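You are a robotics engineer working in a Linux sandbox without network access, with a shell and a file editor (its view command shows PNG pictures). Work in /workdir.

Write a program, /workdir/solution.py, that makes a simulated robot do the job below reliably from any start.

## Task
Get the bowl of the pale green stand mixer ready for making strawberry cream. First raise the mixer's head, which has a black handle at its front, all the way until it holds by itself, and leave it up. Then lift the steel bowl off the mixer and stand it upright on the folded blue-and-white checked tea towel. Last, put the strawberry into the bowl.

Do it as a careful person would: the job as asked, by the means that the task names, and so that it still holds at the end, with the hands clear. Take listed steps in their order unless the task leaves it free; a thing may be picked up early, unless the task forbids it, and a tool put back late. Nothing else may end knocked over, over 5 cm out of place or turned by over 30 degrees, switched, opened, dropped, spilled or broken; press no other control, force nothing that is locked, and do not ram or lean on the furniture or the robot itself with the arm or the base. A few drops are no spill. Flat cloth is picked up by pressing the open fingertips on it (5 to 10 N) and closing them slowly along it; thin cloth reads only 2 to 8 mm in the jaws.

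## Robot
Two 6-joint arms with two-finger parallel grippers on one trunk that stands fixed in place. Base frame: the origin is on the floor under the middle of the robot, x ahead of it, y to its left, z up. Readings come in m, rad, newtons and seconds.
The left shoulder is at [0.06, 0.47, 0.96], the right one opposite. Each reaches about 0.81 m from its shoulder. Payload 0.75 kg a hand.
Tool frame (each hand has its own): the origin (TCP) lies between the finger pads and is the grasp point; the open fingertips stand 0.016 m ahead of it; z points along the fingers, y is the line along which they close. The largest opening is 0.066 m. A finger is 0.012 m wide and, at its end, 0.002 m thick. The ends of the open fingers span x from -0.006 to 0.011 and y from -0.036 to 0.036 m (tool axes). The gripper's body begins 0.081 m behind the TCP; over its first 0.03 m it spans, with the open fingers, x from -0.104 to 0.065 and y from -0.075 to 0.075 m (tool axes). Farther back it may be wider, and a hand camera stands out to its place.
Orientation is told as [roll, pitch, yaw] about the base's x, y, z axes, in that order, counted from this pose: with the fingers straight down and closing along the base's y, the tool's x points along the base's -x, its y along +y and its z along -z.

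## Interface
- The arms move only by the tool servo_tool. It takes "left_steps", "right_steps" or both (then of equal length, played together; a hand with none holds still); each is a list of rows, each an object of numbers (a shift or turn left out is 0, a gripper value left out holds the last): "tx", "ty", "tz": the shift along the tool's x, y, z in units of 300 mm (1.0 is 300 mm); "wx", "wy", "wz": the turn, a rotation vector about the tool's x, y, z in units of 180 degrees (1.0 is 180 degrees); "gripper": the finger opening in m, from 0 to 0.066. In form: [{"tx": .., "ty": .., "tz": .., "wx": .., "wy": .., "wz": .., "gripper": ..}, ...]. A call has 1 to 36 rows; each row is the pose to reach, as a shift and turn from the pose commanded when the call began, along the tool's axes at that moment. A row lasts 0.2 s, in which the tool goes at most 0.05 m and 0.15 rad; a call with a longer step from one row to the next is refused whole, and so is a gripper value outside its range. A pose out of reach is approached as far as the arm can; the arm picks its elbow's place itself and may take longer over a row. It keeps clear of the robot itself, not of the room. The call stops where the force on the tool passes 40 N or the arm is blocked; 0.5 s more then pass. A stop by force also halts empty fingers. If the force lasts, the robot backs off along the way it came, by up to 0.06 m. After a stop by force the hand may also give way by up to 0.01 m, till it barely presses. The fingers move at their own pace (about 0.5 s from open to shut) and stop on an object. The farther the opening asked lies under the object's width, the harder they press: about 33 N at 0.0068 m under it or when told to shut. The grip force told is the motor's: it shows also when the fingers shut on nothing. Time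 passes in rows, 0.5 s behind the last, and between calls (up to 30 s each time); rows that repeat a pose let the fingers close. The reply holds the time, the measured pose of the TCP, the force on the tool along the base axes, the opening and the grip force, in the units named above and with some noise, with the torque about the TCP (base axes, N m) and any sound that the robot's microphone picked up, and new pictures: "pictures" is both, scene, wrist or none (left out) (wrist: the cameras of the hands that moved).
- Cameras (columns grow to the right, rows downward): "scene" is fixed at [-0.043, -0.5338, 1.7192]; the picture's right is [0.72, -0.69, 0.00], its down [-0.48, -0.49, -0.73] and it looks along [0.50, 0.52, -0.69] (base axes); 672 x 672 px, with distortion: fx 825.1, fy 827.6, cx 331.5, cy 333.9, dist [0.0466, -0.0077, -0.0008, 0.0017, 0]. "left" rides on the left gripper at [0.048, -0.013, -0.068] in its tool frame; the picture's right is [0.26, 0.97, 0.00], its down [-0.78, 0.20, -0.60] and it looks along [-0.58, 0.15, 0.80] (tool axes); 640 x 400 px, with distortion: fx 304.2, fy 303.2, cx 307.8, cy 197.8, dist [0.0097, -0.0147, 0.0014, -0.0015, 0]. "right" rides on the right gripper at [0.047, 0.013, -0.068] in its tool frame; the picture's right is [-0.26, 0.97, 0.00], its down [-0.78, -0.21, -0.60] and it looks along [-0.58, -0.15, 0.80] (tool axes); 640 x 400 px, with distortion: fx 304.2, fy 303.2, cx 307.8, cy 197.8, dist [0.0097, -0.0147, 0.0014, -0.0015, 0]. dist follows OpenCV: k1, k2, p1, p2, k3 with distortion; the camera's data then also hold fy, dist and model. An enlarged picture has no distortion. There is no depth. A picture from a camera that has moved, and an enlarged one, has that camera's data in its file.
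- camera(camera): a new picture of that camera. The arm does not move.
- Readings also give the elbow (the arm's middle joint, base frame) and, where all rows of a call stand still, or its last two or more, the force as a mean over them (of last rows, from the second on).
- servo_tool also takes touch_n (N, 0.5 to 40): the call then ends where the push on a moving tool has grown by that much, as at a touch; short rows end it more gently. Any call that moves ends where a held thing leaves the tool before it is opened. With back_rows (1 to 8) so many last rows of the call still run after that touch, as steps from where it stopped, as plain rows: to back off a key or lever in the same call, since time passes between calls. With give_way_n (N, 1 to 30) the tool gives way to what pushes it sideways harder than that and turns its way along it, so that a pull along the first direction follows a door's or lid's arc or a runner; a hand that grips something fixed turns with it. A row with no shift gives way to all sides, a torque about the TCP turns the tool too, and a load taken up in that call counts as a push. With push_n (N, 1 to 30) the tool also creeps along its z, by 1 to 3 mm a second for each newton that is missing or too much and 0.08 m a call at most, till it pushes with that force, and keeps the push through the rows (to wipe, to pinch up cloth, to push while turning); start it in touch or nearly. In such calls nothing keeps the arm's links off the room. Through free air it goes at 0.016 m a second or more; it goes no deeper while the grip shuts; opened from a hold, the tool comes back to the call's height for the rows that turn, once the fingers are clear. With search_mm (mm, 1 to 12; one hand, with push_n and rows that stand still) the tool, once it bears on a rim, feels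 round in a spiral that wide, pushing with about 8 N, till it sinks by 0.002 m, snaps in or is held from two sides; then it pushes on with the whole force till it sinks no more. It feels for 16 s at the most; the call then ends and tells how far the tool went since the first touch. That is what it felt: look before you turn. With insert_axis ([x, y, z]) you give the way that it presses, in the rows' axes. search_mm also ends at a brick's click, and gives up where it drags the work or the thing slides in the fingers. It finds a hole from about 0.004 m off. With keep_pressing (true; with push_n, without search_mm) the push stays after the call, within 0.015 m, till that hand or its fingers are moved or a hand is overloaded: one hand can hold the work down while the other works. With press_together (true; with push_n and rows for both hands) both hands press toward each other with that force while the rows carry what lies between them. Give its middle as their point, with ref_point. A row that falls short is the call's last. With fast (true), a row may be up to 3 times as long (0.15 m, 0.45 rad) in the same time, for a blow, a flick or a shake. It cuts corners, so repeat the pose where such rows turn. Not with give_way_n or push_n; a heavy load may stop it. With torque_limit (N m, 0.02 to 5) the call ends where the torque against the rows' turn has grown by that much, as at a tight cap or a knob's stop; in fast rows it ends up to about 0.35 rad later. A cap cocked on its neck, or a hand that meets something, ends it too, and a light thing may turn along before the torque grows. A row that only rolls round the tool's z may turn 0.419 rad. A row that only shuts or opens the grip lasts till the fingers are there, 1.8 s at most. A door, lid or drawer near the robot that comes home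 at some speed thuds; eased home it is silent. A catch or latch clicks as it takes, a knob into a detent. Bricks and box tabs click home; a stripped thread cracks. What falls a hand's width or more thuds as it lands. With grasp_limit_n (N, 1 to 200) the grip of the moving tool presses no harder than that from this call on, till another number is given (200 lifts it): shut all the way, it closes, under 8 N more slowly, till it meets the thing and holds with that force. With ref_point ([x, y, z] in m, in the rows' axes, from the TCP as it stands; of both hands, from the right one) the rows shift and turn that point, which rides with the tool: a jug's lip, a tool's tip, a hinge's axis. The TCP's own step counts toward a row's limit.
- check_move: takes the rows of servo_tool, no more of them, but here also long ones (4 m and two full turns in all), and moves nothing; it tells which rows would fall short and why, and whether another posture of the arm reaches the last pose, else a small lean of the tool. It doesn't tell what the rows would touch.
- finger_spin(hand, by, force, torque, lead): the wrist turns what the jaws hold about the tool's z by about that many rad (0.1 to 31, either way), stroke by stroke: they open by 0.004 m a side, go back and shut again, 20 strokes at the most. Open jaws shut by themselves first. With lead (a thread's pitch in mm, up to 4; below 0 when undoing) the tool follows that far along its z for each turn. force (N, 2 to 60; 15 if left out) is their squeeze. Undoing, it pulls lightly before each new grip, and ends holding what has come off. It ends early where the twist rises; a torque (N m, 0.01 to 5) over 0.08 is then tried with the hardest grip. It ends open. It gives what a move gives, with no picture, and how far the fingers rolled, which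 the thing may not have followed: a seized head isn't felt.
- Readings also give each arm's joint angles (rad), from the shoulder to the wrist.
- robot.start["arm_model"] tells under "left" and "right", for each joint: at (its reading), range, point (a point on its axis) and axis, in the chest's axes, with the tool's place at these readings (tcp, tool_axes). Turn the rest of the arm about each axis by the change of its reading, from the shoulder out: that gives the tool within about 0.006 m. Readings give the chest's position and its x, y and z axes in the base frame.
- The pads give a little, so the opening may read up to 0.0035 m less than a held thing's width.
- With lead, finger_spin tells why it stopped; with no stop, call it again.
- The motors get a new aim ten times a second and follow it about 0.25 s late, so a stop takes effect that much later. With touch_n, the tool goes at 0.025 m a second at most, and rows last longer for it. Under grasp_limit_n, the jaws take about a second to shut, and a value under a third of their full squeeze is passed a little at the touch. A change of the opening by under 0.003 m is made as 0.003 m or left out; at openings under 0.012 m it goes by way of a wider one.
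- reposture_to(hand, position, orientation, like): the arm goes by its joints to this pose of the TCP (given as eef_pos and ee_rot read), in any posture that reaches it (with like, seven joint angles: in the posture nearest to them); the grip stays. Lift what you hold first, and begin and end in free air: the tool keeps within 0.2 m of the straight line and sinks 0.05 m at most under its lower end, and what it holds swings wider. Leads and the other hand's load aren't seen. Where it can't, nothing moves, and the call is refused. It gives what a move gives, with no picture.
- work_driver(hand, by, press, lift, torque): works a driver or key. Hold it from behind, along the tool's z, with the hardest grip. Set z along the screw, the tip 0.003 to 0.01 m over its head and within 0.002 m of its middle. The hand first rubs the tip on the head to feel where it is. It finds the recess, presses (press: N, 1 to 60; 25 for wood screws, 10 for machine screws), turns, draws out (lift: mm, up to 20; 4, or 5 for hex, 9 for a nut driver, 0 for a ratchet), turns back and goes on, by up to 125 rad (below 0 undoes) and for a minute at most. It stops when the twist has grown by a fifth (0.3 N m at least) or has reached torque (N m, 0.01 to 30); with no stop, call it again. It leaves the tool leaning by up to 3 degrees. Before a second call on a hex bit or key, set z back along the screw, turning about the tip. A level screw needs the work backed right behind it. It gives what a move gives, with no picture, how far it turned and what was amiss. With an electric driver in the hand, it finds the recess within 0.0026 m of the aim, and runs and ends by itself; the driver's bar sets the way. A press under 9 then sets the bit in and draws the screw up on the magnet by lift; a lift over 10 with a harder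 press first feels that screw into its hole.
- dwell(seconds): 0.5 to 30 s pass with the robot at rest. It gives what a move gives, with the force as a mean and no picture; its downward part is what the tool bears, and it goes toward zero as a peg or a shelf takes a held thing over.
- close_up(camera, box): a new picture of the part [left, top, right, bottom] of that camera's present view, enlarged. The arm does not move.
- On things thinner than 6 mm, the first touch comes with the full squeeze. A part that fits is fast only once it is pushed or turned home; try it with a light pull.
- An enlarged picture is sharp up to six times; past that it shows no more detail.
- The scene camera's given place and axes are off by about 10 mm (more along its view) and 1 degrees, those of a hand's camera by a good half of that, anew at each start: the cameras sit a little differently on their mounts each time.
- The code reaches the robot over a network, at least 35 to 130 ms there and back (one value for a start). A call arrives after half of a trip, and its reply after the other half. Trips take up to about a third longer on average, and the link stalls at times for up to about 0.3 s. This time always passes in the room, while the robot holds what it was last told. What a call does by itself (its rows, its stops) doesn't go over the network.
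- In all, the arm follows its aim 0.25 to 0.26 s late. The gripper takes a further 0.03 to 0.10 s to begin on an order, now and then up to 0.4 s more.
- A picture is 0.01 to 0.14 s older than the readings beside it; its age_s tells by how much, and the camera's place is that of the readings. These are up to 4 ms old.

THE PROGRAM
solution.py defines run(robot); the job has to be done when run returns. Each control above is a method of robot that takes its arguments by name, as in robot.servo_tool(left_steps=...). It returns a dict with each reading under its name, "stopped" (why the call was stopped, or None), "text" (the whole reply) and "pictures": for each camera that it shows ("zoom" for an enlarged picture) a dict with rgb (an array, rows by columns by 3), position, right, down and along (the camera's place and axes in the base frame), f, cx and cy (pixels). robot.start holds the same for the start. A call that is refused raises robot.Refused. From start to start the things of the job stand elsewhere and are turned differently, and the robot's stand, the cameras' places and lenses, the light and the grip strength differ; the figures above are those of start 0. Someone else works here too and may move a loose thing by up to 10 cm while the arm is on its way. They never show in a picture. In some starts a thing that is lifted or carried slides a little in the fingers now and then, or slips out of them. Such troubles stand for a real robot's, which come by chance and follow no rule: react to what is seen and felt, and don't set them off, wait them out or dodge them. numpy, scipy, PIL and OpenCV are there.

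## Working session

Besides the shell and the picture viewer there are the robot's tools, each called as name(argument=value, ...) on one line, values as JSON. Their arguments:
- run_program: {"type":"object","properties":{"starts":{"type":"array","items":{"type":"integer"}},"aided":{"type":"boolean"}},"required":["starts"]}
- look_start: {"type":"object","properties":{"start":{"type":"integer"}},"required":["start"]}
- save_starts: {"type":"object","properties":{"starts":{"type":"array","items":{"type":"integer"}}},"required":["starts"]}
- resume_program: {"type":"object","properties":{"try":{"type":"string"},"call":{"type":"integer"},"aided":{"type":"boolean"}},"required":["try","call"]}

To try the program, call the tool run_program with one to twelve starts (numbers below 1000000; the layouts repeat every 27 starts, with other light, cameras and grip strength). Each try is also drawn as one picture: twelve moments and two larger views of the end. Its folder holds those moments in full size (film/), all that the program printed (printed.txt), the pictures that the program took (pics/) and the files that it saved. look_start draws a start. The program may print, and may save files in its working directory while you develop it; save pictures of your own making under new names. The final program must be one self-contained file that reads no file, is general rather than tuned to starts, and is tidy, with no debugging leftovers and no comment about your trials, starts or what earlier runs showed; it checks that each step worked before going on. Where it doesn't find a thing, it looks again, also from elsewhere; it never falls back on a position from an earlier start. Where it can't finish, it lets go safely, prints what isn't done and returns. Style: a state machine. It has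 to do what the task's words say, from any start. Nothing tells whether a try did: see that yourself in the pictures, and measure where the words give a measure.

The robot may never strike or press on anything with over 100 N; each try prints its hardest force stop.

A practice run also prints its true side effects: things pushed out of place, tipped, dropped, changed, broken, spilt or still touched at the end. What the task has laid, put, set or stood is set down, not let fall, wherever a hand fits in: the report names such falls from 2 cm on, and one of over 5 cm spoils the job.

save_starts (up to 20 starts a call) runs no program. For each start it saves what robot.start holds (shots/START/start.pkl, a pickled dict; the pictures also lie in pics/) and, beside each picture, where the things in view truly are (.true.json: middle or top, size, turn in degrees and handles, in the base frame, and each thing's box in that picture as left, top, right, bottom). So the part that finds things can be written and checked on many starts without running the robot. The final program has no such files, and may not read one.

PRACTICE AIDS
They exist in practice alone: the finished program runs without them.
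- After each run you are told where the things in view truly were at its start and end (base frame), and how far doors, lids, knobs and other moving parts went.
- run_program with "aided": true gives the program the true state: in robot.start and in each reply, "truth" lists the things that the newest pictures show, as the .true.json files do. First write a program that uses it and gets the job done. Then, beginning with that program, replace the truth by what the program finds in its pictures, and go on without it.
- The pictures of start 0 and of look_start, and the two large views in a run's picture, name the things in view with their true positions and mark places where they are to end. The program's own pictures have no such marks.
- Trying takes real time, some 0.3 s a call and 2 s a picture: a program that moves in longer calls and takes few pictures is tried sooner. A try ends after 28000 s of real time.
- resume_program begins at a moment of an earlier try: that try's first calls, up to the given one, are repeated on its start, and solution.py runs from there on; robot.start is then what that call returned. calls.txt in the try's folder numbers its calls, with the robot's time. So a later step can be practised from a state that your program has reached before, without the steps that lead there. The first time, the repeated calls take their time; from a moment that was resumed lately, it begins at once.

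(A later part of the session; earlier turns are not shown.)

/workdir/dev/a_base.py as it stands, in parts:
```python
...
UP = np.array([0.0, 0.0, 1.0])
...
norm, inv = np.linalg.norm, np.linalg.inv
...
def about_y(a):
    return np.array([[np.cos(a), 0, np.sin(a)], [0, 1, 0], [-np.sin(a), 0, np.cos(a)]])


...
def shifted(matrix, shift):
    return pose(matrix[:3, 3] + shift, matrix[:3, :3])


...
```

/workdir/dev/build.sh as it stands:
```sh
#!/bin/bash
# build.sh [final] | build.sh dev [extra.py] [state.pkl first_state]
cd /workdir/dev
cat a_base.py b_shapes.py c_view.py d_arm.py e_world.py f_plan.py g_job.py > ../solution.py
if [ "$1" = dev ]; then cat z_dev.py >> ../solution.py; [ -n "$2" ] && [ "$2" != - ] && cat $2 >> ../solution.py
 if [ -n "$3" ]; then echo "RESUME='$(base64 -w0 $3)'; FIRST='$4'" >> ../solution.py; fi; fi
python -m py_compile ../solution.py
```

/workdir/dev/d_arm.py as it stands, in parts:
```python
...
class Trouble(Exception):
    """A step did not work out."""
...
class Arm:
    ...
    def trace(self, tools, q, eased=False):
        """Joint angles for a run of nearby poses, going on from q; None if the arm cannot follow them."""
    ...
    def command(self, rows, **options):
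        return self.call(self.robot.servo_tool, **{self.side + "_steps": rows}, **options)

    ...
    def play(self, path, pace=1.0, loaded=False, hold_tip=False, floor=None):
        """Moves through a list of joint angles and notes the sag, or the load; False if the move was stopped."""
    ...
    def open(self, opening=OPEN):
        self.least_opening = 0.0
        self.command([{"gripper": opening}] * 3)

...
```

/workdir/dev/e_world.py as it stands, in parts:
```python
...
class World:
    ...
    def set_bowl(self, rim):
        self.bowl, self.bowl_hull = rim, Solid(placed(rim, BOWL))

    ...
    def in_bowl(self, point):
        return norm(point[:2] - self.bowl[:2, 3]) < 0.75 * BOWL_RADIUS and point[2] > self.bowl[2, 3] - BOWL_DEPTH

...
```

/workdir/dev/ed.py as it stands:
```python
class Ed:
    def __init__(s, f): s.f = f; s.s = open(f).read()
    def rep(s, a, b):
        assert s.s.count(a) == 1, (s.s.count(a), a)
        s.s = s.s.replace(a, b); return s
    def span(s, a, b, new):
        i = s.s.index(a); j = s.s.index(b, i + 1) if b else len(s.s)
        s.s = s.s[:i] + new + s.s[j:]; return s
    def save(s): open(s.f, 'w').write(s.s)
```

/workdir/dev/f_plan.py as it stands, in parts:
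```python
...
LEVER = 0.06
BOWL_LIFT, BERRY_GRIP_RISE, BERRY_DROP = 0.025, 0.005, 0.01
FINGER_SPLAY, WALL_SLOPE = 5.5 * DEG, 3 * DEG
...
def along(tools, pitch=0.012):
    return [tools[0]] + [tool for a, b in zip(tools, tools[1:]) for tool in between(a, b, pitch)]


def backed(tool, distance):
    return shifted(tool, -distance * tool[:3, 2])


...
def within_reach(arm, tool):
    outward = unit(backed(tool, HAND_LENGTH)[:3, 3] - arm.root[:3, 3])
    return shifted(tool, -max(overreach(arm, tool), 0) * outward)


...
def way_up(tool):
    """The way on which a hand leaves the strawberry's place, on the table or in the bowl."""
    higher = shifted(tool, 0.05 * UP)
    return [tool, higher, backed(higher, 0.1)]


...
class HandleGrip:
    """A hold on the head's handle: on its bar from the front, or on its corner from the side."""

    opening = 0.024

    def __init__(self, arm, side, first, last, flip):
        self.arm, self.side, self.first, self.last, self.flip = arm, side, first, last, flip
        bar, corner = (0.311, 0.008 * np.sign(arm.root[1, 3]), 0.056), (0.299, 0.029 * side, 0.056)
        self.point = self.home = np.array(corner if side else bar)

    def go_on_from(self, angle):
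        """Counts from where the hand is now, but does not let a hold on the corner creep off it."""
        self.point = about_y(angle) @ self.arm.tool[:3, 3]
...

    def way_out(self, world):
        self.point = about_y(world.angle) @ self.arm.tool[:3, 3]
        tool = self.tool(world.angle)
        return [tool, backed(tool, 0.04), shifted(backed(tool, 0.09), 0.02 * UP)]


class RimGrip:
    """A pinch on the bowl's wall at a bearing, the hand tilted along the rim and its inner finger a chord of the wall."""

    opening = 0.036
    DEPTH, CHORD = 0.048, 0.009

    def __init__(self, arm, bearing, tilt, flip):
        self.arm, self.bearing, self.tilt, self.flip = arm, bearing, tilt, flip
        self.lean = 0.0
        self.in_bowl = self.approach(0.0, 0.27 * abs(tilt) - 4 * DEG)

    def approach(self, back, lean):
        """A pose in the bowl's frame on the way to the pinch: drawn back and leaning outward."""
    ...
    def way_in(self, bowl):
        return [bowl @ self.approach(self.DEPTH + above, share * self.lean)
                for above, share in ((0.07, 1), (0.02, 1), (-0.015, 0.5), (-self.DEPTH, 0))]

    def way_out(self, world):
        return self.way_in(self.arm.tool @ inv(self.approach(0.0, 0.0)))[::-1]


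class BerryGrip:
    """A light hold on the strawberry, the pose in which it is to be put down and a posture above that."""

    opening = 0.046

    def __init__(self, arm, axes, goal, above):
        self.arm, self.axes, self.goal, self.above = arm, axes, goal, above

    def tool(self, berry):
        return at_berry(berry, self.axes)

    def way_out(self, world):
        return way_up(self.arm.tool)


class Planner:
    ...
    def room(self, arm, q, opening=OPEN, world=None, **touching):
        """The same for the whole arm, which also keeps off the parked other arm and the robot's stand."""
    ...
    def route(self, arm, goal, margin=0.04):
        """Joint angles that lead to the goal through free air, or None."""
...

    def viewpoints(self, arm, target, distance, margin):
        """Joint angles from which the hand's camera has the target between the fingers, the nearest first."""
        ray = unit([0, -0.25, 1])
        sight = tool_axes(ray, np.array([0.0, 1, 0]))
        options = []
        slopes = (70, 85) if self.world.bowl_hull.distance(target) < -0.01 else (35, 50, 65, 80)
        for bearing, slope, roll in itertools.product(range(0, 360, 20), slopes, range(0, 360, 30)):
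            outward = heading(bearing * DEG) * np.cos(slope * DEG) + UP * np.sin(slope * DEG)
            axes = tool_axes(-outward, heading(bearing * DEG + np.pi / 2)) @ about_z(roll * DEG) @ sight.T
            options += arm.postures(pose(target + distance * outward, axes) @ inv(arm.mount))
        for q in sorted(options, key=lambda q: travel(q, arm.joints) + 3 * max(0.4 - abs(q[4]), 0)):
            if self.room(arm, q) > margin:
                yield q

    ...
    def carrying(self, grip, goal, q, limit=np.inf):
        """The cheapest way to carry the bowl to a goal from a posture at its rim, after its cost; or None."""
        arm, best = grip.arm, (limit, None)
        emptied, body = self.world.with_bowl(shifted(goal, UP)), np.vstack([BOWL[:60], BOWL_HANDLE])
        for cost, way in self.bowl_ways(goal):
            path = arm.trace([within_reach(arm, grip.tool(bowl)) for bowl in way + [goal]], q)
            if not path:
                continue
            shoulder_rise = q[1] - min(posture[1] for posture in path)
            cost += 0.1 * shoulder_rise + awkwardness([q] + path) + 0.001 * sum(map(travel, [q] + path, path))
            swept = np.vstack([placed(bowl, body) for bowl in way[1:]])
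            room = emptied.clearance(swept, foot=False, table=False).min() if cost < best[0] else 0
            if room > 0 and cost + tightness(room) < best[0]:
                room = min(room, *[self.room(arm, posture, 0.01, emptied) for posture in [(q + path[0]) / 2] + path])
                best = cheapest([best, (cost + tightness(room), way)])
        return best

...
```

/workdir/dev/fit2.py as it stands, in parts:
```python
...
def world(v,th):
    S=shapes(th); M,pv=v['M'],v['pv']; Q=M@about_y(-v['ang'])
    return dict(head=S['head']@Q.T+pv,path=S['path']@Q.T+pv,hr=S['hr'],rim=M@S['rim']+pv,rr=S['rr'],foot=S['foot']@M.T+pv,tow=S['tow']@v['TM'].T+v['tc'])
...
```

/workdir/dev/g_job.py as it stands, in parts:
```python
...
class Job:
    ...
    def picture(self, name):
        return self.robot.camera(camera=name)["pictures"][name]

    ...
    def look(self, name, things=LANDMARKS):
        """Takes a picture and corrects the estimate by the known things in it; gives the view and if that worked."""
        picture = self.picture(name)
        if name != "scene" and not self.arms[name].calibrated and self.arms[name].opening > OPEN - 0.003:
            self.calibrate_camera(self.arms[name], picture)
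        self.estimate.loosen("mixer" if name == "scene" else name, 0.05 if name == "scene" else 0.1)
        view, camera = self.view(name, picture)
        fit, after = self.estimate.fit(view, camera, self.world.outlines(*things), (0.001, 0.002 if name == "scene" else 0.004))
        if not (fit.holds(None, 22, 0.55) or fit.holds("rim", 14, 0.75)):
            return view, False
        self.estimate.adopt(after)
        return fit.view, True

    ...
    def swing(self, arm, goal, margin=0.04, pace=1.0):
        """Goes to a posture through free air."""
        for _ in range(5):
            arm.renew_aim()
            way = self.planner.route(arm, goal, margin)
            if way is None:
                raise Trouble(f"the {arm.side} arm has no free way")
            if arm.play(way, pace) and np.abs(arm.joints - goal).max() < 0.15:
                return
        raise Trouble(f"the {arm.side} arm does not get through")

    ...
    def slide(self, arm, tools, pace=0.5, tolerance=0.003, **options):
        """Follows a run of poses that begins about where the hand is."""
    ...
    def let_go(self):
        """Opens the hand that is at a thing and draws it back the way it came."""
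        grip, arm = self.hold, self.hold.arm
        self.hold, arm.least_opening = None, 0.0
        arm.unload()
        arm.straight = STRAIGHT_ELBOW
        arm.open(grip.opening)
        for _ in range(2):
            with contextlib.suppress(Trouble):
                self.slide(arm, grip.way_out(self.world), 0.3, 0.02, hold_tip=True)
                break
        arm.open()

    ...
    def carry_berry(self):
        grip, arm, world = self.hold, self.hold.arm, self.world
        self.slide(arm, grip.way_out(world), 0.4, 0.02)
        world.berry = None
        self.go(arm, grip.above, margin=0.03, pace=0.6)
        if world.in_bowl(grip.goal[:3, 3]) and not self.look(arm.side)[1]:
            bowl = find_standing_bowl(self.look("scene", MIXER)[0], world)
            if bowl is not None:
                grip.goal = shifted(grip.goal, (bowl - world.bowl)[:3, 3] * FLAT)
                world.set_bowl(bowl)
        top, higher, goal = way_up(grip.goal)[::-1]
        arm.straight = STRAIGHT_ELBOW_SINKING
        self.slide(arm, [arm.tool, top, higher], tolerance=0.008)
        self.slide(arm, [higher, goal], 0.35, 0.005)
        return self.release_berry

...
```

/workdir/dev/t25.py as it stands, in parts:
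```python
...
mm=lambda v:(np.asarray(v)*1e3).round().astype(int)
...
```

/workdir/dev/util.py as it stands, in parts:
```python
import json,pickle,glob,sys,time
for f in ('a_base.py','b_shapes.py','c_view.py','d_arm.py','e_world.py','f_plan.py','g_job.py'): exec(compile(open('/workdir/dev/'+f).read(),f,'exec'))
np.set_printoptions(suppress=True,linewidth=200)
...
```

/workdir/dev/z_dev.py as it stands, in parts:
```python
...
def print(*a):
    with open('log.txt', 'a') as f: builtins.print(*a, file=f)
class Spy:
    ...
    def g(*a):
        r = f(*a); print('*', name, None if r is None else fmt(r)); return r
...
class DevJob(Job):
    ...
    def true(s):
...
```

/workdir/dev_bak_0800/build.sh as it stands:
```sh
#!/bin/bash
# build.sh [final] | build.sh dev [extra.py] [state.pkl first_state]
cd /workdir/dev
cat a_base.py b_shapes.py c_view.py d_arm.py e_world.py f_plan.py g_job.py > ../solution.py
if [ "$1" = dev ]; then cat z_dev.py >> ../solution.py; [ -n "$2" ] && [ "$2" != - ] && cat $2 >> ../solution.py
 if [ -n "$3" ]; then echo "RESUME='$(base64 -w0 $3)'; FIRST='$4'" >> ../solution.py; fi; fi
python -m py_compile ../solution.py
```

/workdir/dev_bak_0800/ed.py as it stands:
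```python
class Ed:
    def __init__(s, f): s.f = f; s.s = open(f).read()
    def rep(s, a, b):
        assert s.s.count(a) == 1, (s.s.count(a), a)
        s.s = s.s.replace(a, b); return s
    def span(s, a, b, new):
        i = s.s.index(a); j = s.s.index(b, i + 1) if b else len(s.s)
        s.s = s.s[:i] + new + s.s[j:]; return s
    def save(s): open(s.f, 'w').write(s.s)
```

View /workdir/runs/053_start88/fit_075.jpg

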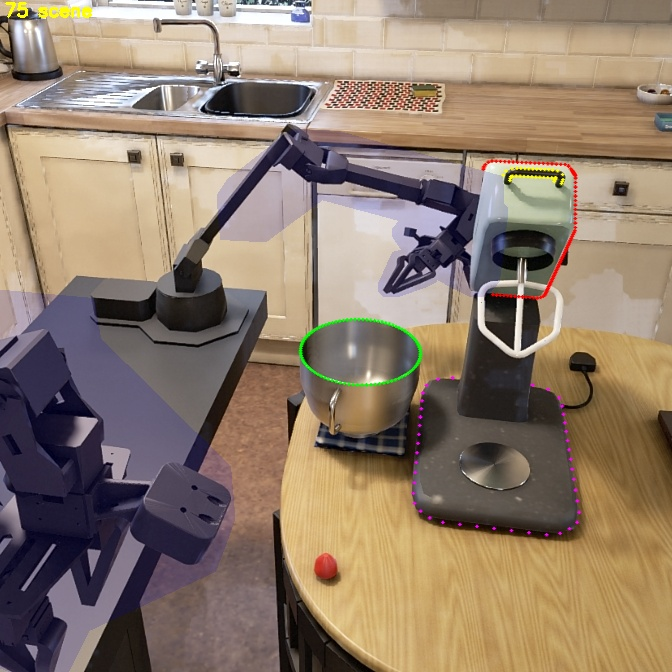

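```bash
cd /workdir/dev; python - <<'EOF'
from ed import Ed
Ed('f_plan.py').rep('''    def way_out(self, world):
        self.point = about_y(world.angle) @ self.arm.tool[:3, 3]
        tool = self.tool(world.angle)
        return [tool, backed(tool, 0.04), shifted(backed(tool, 0.09), 0.02 * UP)]
''','''    def ways_out(self, world):
        self.point = about_y(world.angle) @ self.arm.tool[:3, 3]
        tool = self.tool(world.angle)
        return [[tool, backed(tool, 0.04), shifted(backed(tool, 0.09), 0.02 * UP)]]
''').rep('''    def way_out(self, world):
        return self.way_in(self.arm.tool @ inv(self.approach(0.0, 0.0)))[::-1]
''','''    def ways_out(self, world):
        tool = self.arm.tool
        return [self.way_in(tool @ inv(self.approach(0.0, 0.0)))[::-1], [tool, shifted(tool, RIM_EXIT * UP)]]
''').rep('''    def way_out(self, world):
        return way_up(self.arm.tool)
''','''    def ways_out(self, world):
        tool, higher, top = way_up(self.arm.tool)
        return [[tool, higher, top], [tool, higher, backed(tool, 0.1)]]
''').rep('''    opening = 0.024
''','''    opening, touching = 0.024, {"handle": False}
''').rep('''    opening = 0.036
''','''    opening, touching = 0.036, {"bowl": False}
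''').rep('''    opening = 0.046
''','''    opening, touching = 0.046, {"berry": False, "foot": False, "table": False}
''').rep('BOWL_LIFT, BERRY_GRIP_RISE, BERRY_DROP = 0.025, 0.005, 0.01','BOWL_LIFT, RIM_EXIT, BERRY_GRIP_RISE, BERRY_DROP = 0.025, 0.08, 0.005, 0.01'
).rep('''    def viewpoints(self''','''    def way_out(self, grip):
        """The roomiest way on which a hand can draw back from where it gripped; the first one of equally good ones."""
        def worth(way):
            path = grip.arm.trace(along(way, 0.03)[1:], grip.arm.joints, eased=True)
            return min(0.015, *[self.room(grip.arm, q, grip.opening, **grip.touching) for q in path]) if path else -1

        return max(grip.ways_out(self.world), key=worth)

    def viewpoints(self''').rep('''            path = arm.trace([within_reach(arm, grip.tool(bowl)) for bowl in way + [goal]], q)
''','''            tools = [grip.tool(bowl) for bowl in way + [goal, shifted(goal, RIM_EXIT * UP)]]
            path = arm.trace([within_reach(arm, tool) for tool in tools], q)
''').rep('''            shoulder_rise = q[1] - min(posture[1] for posture in path)
''','''            shoulder_rise = q[1] - min(posture[1] for posture in path[:-1])
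''').save()
Ed('g_job.py').rep('self.slide(arm, grip.way_out(self.world), 0.3, 0.02, hold_tip=True)','self.slide(arm, self.planner.way_out(grip), 0.3, 0.02, hold_tip=True)'
).rep('self.slide(arm, grip.way_out(world), 0.4, 0.02)','self.slide(arm, self.planner.way_out(grip), 0.4, 0.02)'
).rep('''        """Goes to a posture through free air."""''','''        """Goes to a posture through free air, if need be by way of the resting posture."""'''
).rep('way = self.planner.route(arm, goal, margin)\n','way = self.planner.route(arm, goal, margin) or self.planner.route(arm, arm.parked, margin)\n').save()
EOF
cat >> t25.py <<'EOF'
    arm=g.arm; arm.reading=cp[-1]-s.estimate[arm.side]; w.set_bowl(goal)
    for wy in g.ways_out(w):
        p=arm.trace(along(wy,0.03)[1:],arm.joints,eased=True); print('     exit',p and mm([P.room(arm,x,g.opening,bowl=False) for x in p]),p and p[-1].round(2))
EOF
python t25.py 053_start88 048_start82 053_start81 053_start93 053_start85 053_start91 053_start76
```

```text
053_start88 l [285. -40.  15.] 1 goal [  92 -220] -90 entry 35 carry 25 cost 0.023 wrist r 0.485 q1 0.56 min 0.38 n 15 10.3s
     exit [27 18 19 20  9 -1] [ 0.14  0.56  1.3  -0.55  1.96 -0.02]
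     exit [36 36 30] [-0.04  0.34  1.6  -0.43  1.81 -0.24]
048_start82 l [285. -40.  15.] 1 goal [  84 -221] -90 entry 37 carry 28 cost 0.024 wrist r 0.489 q1 0.57 min 0.37 n 15 7.6s
     exit [29 23 24 23 13  4] [ 0.14  0.55  1.28 -0.56  1.98 -0.05]
     exit [38 38 32] [-0.04  0.34  1.58 -0.44  1.83 -0.26]
053_start81 r [300.  50.   0.] -1 goal [ 118 -211] 15 entry 20 carry 8 cost 0.026 wrist r 0.503 q1 0.64 min 0.58 n 9 1.7s
     exit [25 38 53 68 90 96] [ 0.87  0.56  1.32 -2.41 -0.49 -1.28]
     exit [37 49 63] [ 0.95  0.94  0.61 -2.75 -0.74 -0.85]
053_start93 r [  0. -40.   0.] 1 goal [  83 -221] 15 entry 11 carry 12 cost 0.025 wrist r 0.448 q1 0.44 min 0.36 n 10 6.7s
     exit [ 34  47  62  78 101 124] [ 1.17  0.68  0.98 -0.74  1.36 -1.3 ]
     exit [45 65 82] [ 1.03  0.74  0.9  -0.73  1.28 -1.42]
053_start85 r [ 15. -50.   0.] 1 goal [  92 -220] 15 entry 16 carry 11 cost 0.025 wrist r 0.470 q1 0.54 min 0.46 n 10 6.4s
     exit [25 38 53 68 87 88] [ 1.22  0.72  1.03 -0.94  1.15 -1.31]
     exit [37 49 63] [ 1.07  0.89  0.7  -0.85  1.13 -1.55]
053_start91 r [285.  50.   0.] -1 goal [  87 -219] 15 entry 16 carry 11 cost 0.024 wrist r 0.468 q1 0.54 min 0.48 n 10 6.0s
     exit [ 25  38  53  68  90 113] [0.96 0.5  1.43 0.15 0.29 2.61]
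     exit [37 49 63] [0.99 0.87 0.74 0.04 0.6  2.74]
053_start76 r [285.  50.   0.] -1 goal [ 109 -215] 30 entry 16 carry 10 cost 0.025 wrist r 0.518 q1 0.70 min 0.61 n 9 2.0s
     exit [25 38 53 68 90 96] [ 0.79  0.58  1.3  -2.34 -0.54 -1.38]
     exit [37 49 63] [ 0.88  0.94  0.61 -2.68 -0.76 -0.95]
```

```bash
cd /workdir; for s in 92 81 88 78 80 96 93; do echo "-- $s"; grep -E '^==|FORCE|leant' runs/053_start$s/log.txt | grep -B1 -E 'FORCE|leant' | grep -v '^--' | cut -c1-150; done; grep -B3 -A3 'look#50' runs/053_start95/log.txt | cut -c1-200; grep -l leant runs/*/log.txt | head -20
```

```text
-- 92
== aim_bowl call 67 cpu 11 head 49.0 bowl [ 118 -224 -110] tilt 8 yaw 28 foot 0.777 towel [  86 -220 -224] strawberry [ 382 -148 -214]
   #69 t=225 r rows=12 F=[2.7, 1.2, 1.0] w=0.0118 g=31.0 ['stopped in row 11: FORCE'] p [ 177 -290  -60] q [ 0.86  0.96  0.72 -2.6  -0.76 -1.2 ]
   #70 t=226 r rows=8 F=[2.1, 2.5, 0.0] w=0.0118 g=30.8 ['stopped in row 5: FORCE'] p [ 178 -290  -66] q [ 0.86  0.96  0.74 -2.59 -0.74 -1.21]
   #71 t=228 r rows=8 F=[-4.0, -4.6, -2.4] w=0.0118 g=31.0 ['stopped in row 5: FORCE'] p [ 179 -291  -68] q [ 0.86  0.96  0.75 -2.58 -0.74 -1.21]
   #72 t=230 r rows=8 F=[-4.8, -6.0, -2.3] w=0.0118 g=30.8 ['stopped in row 6: FORCE'] p [ 179 -292  -69] q [ 0.86  0.96  0.75 -2.57 -0.75 -1.23]
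   #73 t=231 r rows=8 F=[-4.5, -5.6, -1.1] w=0.0118 g=31.1 ['stopped in row 6: FORCE'] p [ 181 -293  -72] q [ 0.86  0.96  0.76 -2.56 -0.74 -1.24]
   #74 t=232 r rows=8 F=[-1.3, -1.6, -2.1] w=0.0115 g=31.3 ['stopped in row 4: FORCE'] p [ 181 -294  -75] q [ 0.86  0.96  0.77 -2.56 -0.74 -1.25]
== stand_bowl call 75 cpu 12 head 49.1 bowl [ 122 -217 -128] tilt 3 yaw 39 foot 0.773 towel [  86 -220 -224] strawberry [ 382 -148 -214]
   #76 t=236 r rows=1 F=[-4.7, -4.0, -1.8] w=0.0115 g=31.4 ['stopped in row 1: FORCE'] p [ 181 -287  -67] q [ 0.86  0.97  0.72 -2.6  -0.79 -1.24]
-- 81
== raise_head call 10 cpu 5 head -0.0 bowl [ 205    0 -116] tilt 0 yaw 0 foot 0.79 towel [  85 -221 -224] strawberry [ 446 -189 -214]
   #37 t=110 r rows=36 F=[-1.9, 6.7, 0.9] w=0.0108 g=30.5 ['stopped in row 31: FORCE'] p [154 -18 264] q [ 0.65  0.74  0.65 -0.22 -0.05 -1.29]
   #40 t=114 r rows=36 F=[5.5, 11.9, 4.1] w=0.0239 g=0.4 ['stopped in row 4: FORCE'] p [158 -17 271] q [ 0.64  0.73  0.66 -0.2  -0.09 -1.31]
   #41 t=116 r rows=36 F=[7.8, 10.8, 4.6] w=0.0239 g=1.2 ['stopped in row 7: FORCE'] p [158 -16 270] q [ 0.64  0.73  0.67 -0.13 -0.12 -1.37]
   #42 t=118 r rows=36 F=[7.2, 9.5, 3.6] w=0.0241 g=1.5 ['stopped in row 7: FORCE'] p [158 -14 269] q [ 0.64  0.73  0.68 -0.15 -0.14 -1.35]
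   #43 t=120 r rows=36 F=[9.5, 11.8, 5.3] w=0.0239 g=0.4 ['stopped in row 7: FORCE'] p [159 -13 270] q [ 0.64  0.73  0.69 -0.16 -0.16 -1.34]
   #44 t=122 r rows=36 F=[11.4, 12.5, 6.2] w=0.0239 g=0.7 ['stopped in row 6: FORCE'] p [159 -13 269] q [ 0.64  0.73  0.7  -0.14 -0.17 -1.35]
   #45 t=124 r rows=36 F=[9.9, 9.8, 5.6] w=0.0239 g=0.9 ['stopped in row 7: FORCE'] p [160 -14 270] q [ 0.64  0.73  0.7  -0.14 -0.19 -1.36]
== stand_bowl call 67 cpu 13 head 49.8 bowl [ 118 -209 -119] tilt 1 yaw 26 foot 0.787 towel [  85 -221 -224] strawberry [ 446 -189 -214]
   #68 t=210 r rows=1 F=[2.5, 4.8, -1.4] w=0.0085 g=30.0 ['stopped in row 1: FORCE'] p [ 187 -277  -64] q [ 0.92  0.96  0.71 -2.65 -0.76 -1.15]
-- 88
== raise_head call 11 cpu 5 head 0.0 bowl [ 205    0 -116] tilt 0 yaw 0 foot 0.79 towel [  85 -220 -224] strawberry [ 427 -233 -214]
   #23 t=55 l rows=9 F=[-4.7, 2.9, -0.9] w=0.0112 g=32.6 ['stopped in row 9: FORCE'] p [258 -22 163] q [-0.78  0.57  1.18  1.8   0.86 -0.68]
   #24 t=58 l rows=12 F=[-4.8, 6.4, -2.8] w=0.0109 g=33.2 ['stopped in row 12: FORCE'] p [258 -22 164] q [-0.76  0.51  1.21  1.68  0.74 -0.58]
   #36 t=85 l rows=2 F=[1.3, -1.2, 0.4] w=0.0112 g=33.4 ['stopped in row 2: FORCE'] p [154 -18 268] q [-0.61  0.3   1.25  1.57  0.67 -0.93]
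== stand_bowl call 60 cpu 17 head 50.0 bowl [  98 -218 -118] tilt 6 yaw -98 foot 0.774 towel [  85 -220 -224] strawberry [ 427 -233 -214]
   #71 t=159 l rows=33 F=[2.0, 1.2, 1.8] w=0.036 g=0.0 ['the left wrist leant on something, up to 29 N', 'stopped in row 15: FORCE'] p [ -37 -183  -18
   #72 t=160 l rows=3 F=[-8.9, -0.4, -0.7] w=0.066 g=0.0 ['the left wrist leant on something, up to 30 N'] p [ -37 -184  -18] q [ 0.1   0.7   1.13 -0.
== finish call 96 cpu 88 head 49.8 bowl [ 105 -230 -140] tilt 0 yaw -101 foot 0.767 towel [  88 -221 -224] strawberry [ 430 -231 -214]
   #97 t=237 l rows=15 F=[10.1, 0.9, 7.9] w=0.066 g=0.1 ['the left wrist leant on something, up to 28 N'] p [ -88 -339  170] q [-0.02 -0.33  1.6   0.0
-- 78
== raise_head call 11 cpu 6 head 0.0 bowl [ 206   -1 -116] tilt 0 yaw 0 foot 0.79 towel [  86 -220 -224] strawberry [ 356 -119 -214]
   #34 t=92 r rows=36 F=[19.3, 6.4, 6.9] w=0.0074 g=33.4 ['stopped in row 26: FORCE'] p [150  -2 267] q [ 0.56  0.8   0.58  0.06 -0.15 -1.54]
   #37 t=100 r rows=36 F=[2.9, 2.2, 2.9] w=0.025 g=2.3 ['stopped in row 21: FORCE'] p [158   2 272] q [ 0.55  0.75  0.64  0.09 -0.16 -1.57]
-- 80
== raise_head call 10 cpu 6 head 0.0 bowl [ 206   -1 -116] tilt 0 yaw 0 foot 0.79 towel [  86 -220 -224] strawberry [ 388 -231 -214]
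   #32 t=86 r rows=23 F=[4.5, 1.6, 3.2] w=0.0085 g=29.6 ['stopped in row 10: FORCE'] p [153  -8 266] q [ 0.58  0.77  0.65  0.03 -0.22 -1.51]
   #33 t=87 r rows=2 F=[-17.2, -11.9, -8.5] w=0.0085 g=29.8 ['stopped in row 2: FORCE'] p [154  -9 266] q [ 0.58  0.77  0.65  0.06 -0.23 -1.53]
-- 96
== raise_head call 10 cpu 5 head -0.0 bowl [ 206   -1 -116] tilt 0 yaw 0 foot 0.79 towel [  86 -220 -224] strawberry [ 224 -214 -214]
   #33 t=90 r rows=1 F=[-16.1, -9.2, -7.2] w=0.0082 g=33.1 ['stopped in row 1: FORCE'] p [152  -5 267] q [ 0.58  0.81  0.59  0.03 -0.19 -1.5 ]
== stand_bowl call 58 cpu 11 head 49.7 bowl [ 113 -211 -125] tilt 1 yaw 26 foot 0.78 towel [  86 -220 -224] strawberry [ 224 -214 -214]
   #59 t=183 r rows=1 F=[8.0, 8.3, 0.0] w=0.0087 g=33.4 ['stopped in row 1: FORCE'] p [ 181 -280  -70] q [ 0.85  0.96  0.73 -2.61 -0.82 -1.23]
-- 93
== carry_bowl call 42 cpu 15 head 49.5 bowl [ 208   -3 -115] tilt 2 yaw -3 foot 0.788 towel [  85 -221 -224] strawberry [ 390 -206 -214]
   #49 t=118 r rows=20 F=[2.3, 3.9, -1.4] w=0.0078 g=33.2 ['stopped in row 17: FORCE'] p [  96 -318  -40] q [ 1.08  0.9   0.71  2.83 -0.85  0.14]
   #50 t=121 r rows=12 F=[2.0, 4.1, 0.2] w=0.0078 g=33.2 ['stopped in row 9: FORCE'] p [  93 -318  -31] q [ 1.08  0.9   0.69  2.83 -0.86  0.12]
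== grasp_bowl call 48 cpu 8 head 48.9 bowl [ 205    0 -116] tilt 0 yaw 0 foot 0.79 towel [  86 -220 -224] strawberry [ 266 -168 -214]
* rim_grip right 285 50 -1 0 [ 104 -217  -66] 30
   #49 t=146 r rows=24 F=[0.6, 0.6, 4.1] w=0.0659 g=0.1 p [302 -75  15] q [ 0.54  0.32  1.61 -2.51 -0.44 -0.96]
  look#50 right False rim:19/26 foot:5/18 shift [0. 0. 0.] [0. 0. 0.] |z| 0.9 mixer err [-1. -0. -3.  5.]
Trouble: the bowl's rim is not where it was.
== recover call 50 cpu 10 head 48.9 bowl [ 205    0 -116] tilt 0 yaw 0 foot 0.79 towel [  86 -220 -224] strawberry [ 266 -168 -214]
== check_head call 50 cpu 10 head 48.9 bowl [ 205    0 -116] tilt 0 yaw 0 foot 0.79 towel [  86 -220 -224] strawberry [ 266 -168 -214]
runs/053_start88/log.txt
```

View /workdir/runs/053_start95/fit_050.jpg

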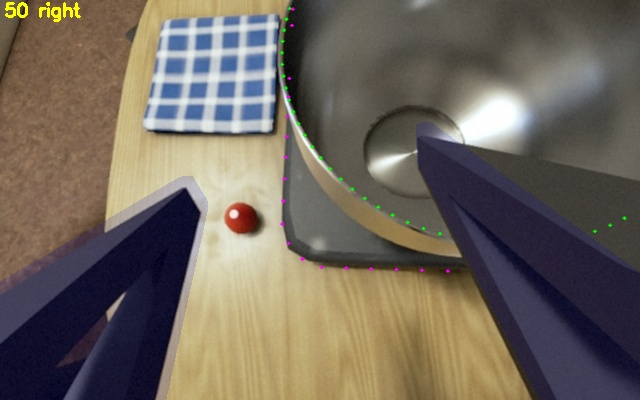

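```bash
cd /workdir; sed -i 's/fit.holds("rim", 14, 0.75)/fit.holds("rim", 14, 0.7)/' dev/g_job.py; grep -E 'lost its hold|left the tool|slid|slip' runs/*/log.txt runs/*/printed.txt | cut -c1-260 | head -20; cat dev/x13.py; grep -h Trouble runs/04[0-9]*/log.txt runs/05*/log.txt | sort | uniq -c | sort -rn
```

```text
runs/021_start1/log.txt:   #37 t=67 l rows=7 F=[0.7, -0.8, 2.2] w=0.0 g=25.8 ['stopped in row 7: the held thing left the tool'] p [133 -12 306] q [-0.55  0.29  1.11  1.33  0.56 -0.61]
runs/024_start15/log.txt:    self.slide(arm, [grip.tool(b) for b in way[a:a + 4]], pace=0.4, loaded=True); tb(self, 'carried')
runs/024_start15/log.txt:  File "solution.py", line 1163, in slide
runs/027_start7/log.txt:Trouble: the left hand lost its hold.
runs/032_start6/log.txt:   #77 t=184 l rows=36 F=[0.3, 0.1, 0.0] w=0.0059 g=0.2 ['heard: thud', 'stopped in row 5: the held thing left the tool']
runs/032_start6/log.txt:Trouble: the left hand lost its hold.
runs/040_start49/log.txt:   #58 t=164 r rows=3 F=[-0.7, 0.7, 0.2] w=0.0 g=25.3 ['stopped in row 3: the held thing left the tool']
runs/040_start49/log.txt:Trouble: the right hand lost its hold.
runs/041_start46/log.txt:Trouble: rehearsed slip.
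runs/042_start66/log.txt:   #50 t=124 r rows=36 F=[-0.3, -2.4, 0.2] w=0.0 g=25.6 ['stopped in row 30: the held thing left the tool']
runs/042_start66/log.txt:Trouble: the right hand lost its hold.
runs/047_start55/log.txt:   #36 t=91 l rows=8 F=[-0.8, -1.5, 0.2] w=0.0 g=25.9 ['stopped in row 5: the held thing left the tool']
runs/047_start55/log.txt:Trouble: the left hand lost its hold.
runs/047_start55/log.txt:Trouble: rehearsed slip.
runs/047_start57/log.txt:Trouble: rehearsed slip.
runs/047_start64/log.txt:Trouble: rehearsed slip.
runs/047_start65/log.txt:Trouble: rehearsed slip.
runs/048_start74/log.txt:   #80 t=195 r rows=36 F=[-4.3, -2.1, 1.0] w=0.0 g=25.9 ['stopped in row 10: the held thing left the tool']
runs/048_start74/log.txt:Trouble: the right hand lost its hold.
runs/018_start15/printed.txt:    self.slide(arm, [tool, backed(tool, 0.04), shifted(backed(tool, 0.09), 0.02 * UP)], tolerance=0.02)
# rehearsal: the bowl is let go where its middle passes a place at the foot's edge
_mb = DevJob.move_bowl
def mb(s, way, tolerance):
    DROP_Y = -0.115 - 0.05 * (float(s.robot.start['pictures']['scene']['rgb'].sum() % 97) / 97)
    if getattr(s, 'dropped', False) or way[-1][1, 3] > DROP_Y: return _mb(s, way, tolerance)
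    s.dropped = True
    fine = along(way, 0.005); k = next(i for i, b in enumerate(fine) if b[1, 3] < DROP_Y)
    _mb(s, [b for b in way if b[1, 3] > DROP_Y] + [fine[k]], 0.01)
    s.hold.arm.open(0.036); s.hold.arm.command([{'gripper': 0.0}]*3); s.picture('scene'); print('* dropped', DROP_Y, s.true())
    if s.hold.arm.opening > 0.002: s.hold.arm.open(0.036)
    raise Trouble('rehearsed slip')
DevJob.move_bowl = mb
     20 Trouble: the bowl's rim is not where it was.
      8 Trouble: the left arm has no free way.
      7 Trouble: the left arm cannot follow its way.
      7 Trouble: no hand can take the strawberry to the bowl.
      6 Trouble: the strawberry is not where it was.
      6 Trouble: the right arm has no free way.
      6 Trouble: no hand can take the bowl to the towel.
      5 Trouble: the right arm was stopped.
      5 Trouble: rehearsed slip.
      3 Trouble: the right hand lost its hold.
      2 Trouble: the right arm cannot follow its way.
      2 Trouble: the fingers missed the handle.
      1 Trouble: the left hand lost its hold.
```

```bash
cd /workdir; grep -B8 -A22 'heard: thud' runs/032_start6/log.txt | cut -c1-190; grep -B6 -A3 'left the tool' runs/048_start74/log.txt | cut -c1-170
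```

```text
* find_berry [ 255 -207 -215]
   #71 t=161 l rows=6 F=[-11.1, 18.0, 5.2] w=0.0659 g=0.0 p [ 254 -206 -211] q [-1.08  0.99  1.14  0.84  0.68 -1.4 ]
   #72 t=165 l rows=9 F=[-0.8, -1.2, 4.1] w=0.0308 g=2.1 p [ 255 -204 -210] q [-1.08  0.99  1.13  0.84  0.68 -1.4 ]
== carry_berry call 72 cpu 20 head 49.9 bowl [  79 -216 -140] tilt 0 yaw 19 foot 0.767 towel [  85 -219 -224] strawberry [ 261 -207 -214]
   #73 t=169 l rows=14 F=[10.2, -19.2, -4.4] w=0.0308 g=2.7 p [ 288 -260  -82] q [-1.17  0.62  1.37  0.76  0.82 -1.36]
   #74 t=173 l rows=19 F=[0.5, -0.8, 2.0] w=0.0308 g=2.5 p [  87 -230  -36] q [-0.76  0.64  1.11  0.38  0.97 -0.79]
  look#75 left True head:11/15 handle:0/0 foot:0/0 rim:15/15 shift [ 3.3  0.7 -1.8] [ 0.4 -0.4  0.2] |z| 1.4 mixer err [ 6. -2. -5. -0.]
   #76 t=181 l rows=36 F=[3.0, -2.4, -0.9] w=0.0308 g=2.3 p [  70 -209  -59] q [-0.73  0.75  0.98  0.36  0.98 -0.74]
   #77 t=184 l rows=36 F=[0.3, 0.1, 0.0] w=0.0059 g=0.2 ['heard: thud', 'stopped in row 5: the held thing left the tool']
Trouble: the left hand lost its hold.
== recover call 77 cpu 20 head 49.9 bowl [  79 -216 -140] tilt 0 yaw 19 foot 0.767 towel [  85 -219 -224] strawberry [ 100 -242 -192]
* let go head 49.9 bowl [  79 -216 -140] tilt 0 yaw 19 foot 0.767 towel [  85 -219 -224] strawberry [ 100 -242 -192]
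   #78 t=185 l rows=3 F=[0.5, -0.1, 1.0] w=0.0456 g=0.1 p [  67 -206  -90] q [-0.73  0.8   1.    0.38  0.92 -0.76]
   #79 t=193 l rows=36 F=[-3.5, 3.8, -8.9] w=0.0456 g=0.0 p [  91 -234   33] q [-0.76  0.59  0.96  0.32  1.15 -0.69]
   #80 t=199 l rows=29 F=[3.4, -3.5, 6.3] w=0.0456 g=0.0 p [ 101 -248   56] q [-0.79  0.53  1.    0.36  1.18 -0.72]
   #81 t=201 l rows=3 F=[-11.0, 10.7, -5.4] w=0.0655 g=0.1 p [ 102 -249   55] q [-0.79  0.53  1.    0.35  1.18 -0.72]
== check_head call 81 cpu 21 head 49.9 bowl [  79 -216 -140] tilt 0 yaw 19 foot 0.767 towel [  85 -219 -224] strawberry [ 100 -242 -192]
  look#82 scene True rim:86/86 foot:21/27 shift [-0.  -0.1  0.1] [ 0.1 -0.   0. ] |z| 0.5 mixer err [ 5. -2. -5. -1.]
* find_head 49.4
== check_bowl call 82 cpu 21 head 49.9 bowl [  79 -216 -140] tilt 0 yaw 19 foot 0.767 towel [  85 -219 -224] strawberry [ 100 -242 -192]
  look#83 scene True head:149/166 handle:40/40 foot:20/26 shift [-0.3 -0.  -0.2] [ 0. -0.  0.] |z| 0.3 mixer err [ 5. -2. -5. -1.]
* fit_bowl mid [  79 -219 -141] foot [  79 -219 -216] tilt 0.2
* find_towel None
== check_berry call 83 cpu 21 head 49.9 bowl [  79 -216 -140] tilt 0 yaw 19 foot 0.767 towel [  85 -219 -224] strawberry [ 100 -242 -192]
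  look#84 scene True head:150/166 handle:40/40 foot:21/26 rim:86/87 shift [-0.5  0.  -0.1] [ 0. -0.  0.] |z| 0.2 mixer err [ 5. -2. -5. -0.]
* find_berry None
   #85 t=210 l rows=36 F=[17.3, -9.2, 6.6] w=0.0655 g=0.0 p [ -18 -404  122] q [-0.47  0.19  1.24  0.2   1.44 -0.43]
   #86 t=212 l rows=9 F=[11.1, -1.0, 8.1] w=0.0655 g=0.1 p [ -15 -659  173] q [ 0.03 -0.33  1.61 -0.03  1.85  0.03]
  look#87 scene True head:149/166 handle:40/40 foot:23/28 rim:80/90 shift [ 0.4 -0.4  0.1] [0. 0. 0.] |z| 0.1 mixer err [ 5. -2. -5. -1.]
* find_berry None
   #88 t=216 l rows=16 F=[-13.6, 7.1, -3.4] w=0.0655 g=0.0 p [  60 -321   59] q [-0.39  0.26  1.47 -0.63  1.01 -1.51]
   #76 t=180 r rows=36 F=[-1.0, -1.9, -1.5] w=0.0401 g=0.1 p [190 -11 277] q [ 0.57  0.58  0.94  0.   -0.26 -1.51]
   #77 t=187 r rows=33 F=[5.8, 3.0, 7.9] w=0.0401 g=0.1 p [175  -7 263] q [ 0.57  0.66  0.84  0.02 -0.25 -1.52]
   #78 t=189 r rows=3 F=[1.2, 1.4, 5.0] w=0.0098 g=33.1 p [172  -8 257] q [ 0.57  0.66  0.85 -0.01 -0.26 -1.48]
== raise_head call 78 cpu 9 head 50.0 bowl [ 205    0 -116] tilt 0 yaw 0 foot 0.79 towel [  86 -220 -224] strawberry [ 429 -153 -214]
   #79 t=192 r rows=36 F=[-1.5, -1.4, 1.0] w=0.0094 g=33.2 ['stopped in row 12: FORCE'] p [170  -8 260] q [ 0.57  0.66  0.79 -0.05 -0.09 -1.45]
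from 46.4
   #80 t=195 r rows=36 F=[-4.3, -2.1, 1.0] w=0.0 g=25.9 ['stopped in row 10: the held thing left the tool']
Trouble: the right hand lost its hold.
== recover call 80 cpu 9 head 50.0 bowl [ 206    0 -115] tilt 0 yaw 0 foot 0.791 towel [  87 -220 -224] strawberry [ 430 -153 -214]
* let go head 50.0 bowl [ 206    0 -115] tilt 0 yaw 0 foot 0.791 towel [  87 -220 -224] strawberry [ 430 -153 -214]
```

```bash
cd /workdir; grep -A3 '== carry_berry' runs/053_start9[1-6]/log.txt | grep '#' | cut -c1-130 | head -8; cd dev; cat > x17.py <<'EOF'
# rehearsal: the berry is let go on its way
_cb = DevJob.carry_berry
def cb(s):
    if getattr(s, 'dropped', False) or not s.world.in_bowl(s.hold.goal[:3, 3]): return _cb(s)
    s.dropped = True; grip, arm = s.hold, s.hold.arm
    k = int(s.robot.start['pictures']['scene']['rgb'].sum() % 3)
    way = s.planner.way_out(grip)
    s.slide(arm, way[:2] if k == 0 else way, 0.4, 0.02)
    if k == 2:
        s.world.berry = None
        r = s.planner.route(arm, grip.above, 0.03); arm.play([(arm.joints + r[0]) / 2], 0.6)
    arm.open(0.05); arm.command([{'gripper': 0.0}]*3); s.picture('scene'); print('* dropped', k, mm(arm.tool[:3, 3]), s.true())
    raise Trouble('rehearsed slip')
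DevJob.carry_berry = cb
EOF
./build.sh dev x17.py
```

```text
runs/053_start91/log.txt-   #89 t=204 r rows=14 F=[0.0, -0.6, -8.8] w=0.0307 g=3.8 p [ 370 -131  -58] q [ 0.72  0.41  1.48  0.01  
runs/053_start91/log.txt-   #90 t=206 r rows=8 F=[-10.0, -13.8, 1.5] w=0.0307 g=4.1 p [ 346 -218 -110] q [ 0.91  0.55  1.42 -0.   
runs/053_start91/log.txt-   #91 t=209 r rows=13 F=[2.4, 2.2, 5.9] w=0.0307 g=4.5 p [ 349 -222 -156] q [0.92 0.62 1.47 0.   1.06 0.
runs/053_start91/log.txt-   #111 t=281 l rows=14 F=[9.3, -17.3, -7.0] w=0.0304 g=4.2 p [ 324 -270  -88] q [-0.99  0.5   1.6  -0.55
runs/053_start91/log.txt-   #112 t=289 l rows=36 F=[6.3, -8.9, -3.5] w=0.0304 g=3.6 p [ 194 -186    8] q [-0.82  0.59  1.1  -0.06 
runs/053_start91/log.txt-   #113 t=297 l rows=35 F=[-3.1, 1.5, 2.3] w=0.0304 g=3.1 p [  74 -229  -30] q [-0.63  0.64  1.05 -0.    
runs/053_start92/log.txt-   #148 t=423 l rows=36 F=[5.9, -10.0, -2.4] w=0.0307 g=5.5 p [ 385 -158 -165] q [-1.04  1.01  0.91 -0.01
runs/053_start92/log.txt-   #149 t=431 l rows=36 F=[-0.9, 1.9, -8.4] w=0.0307 g=5.8 p [ 382 -173 -131] q [-1.04  0.89  1.03 -0.02 
```

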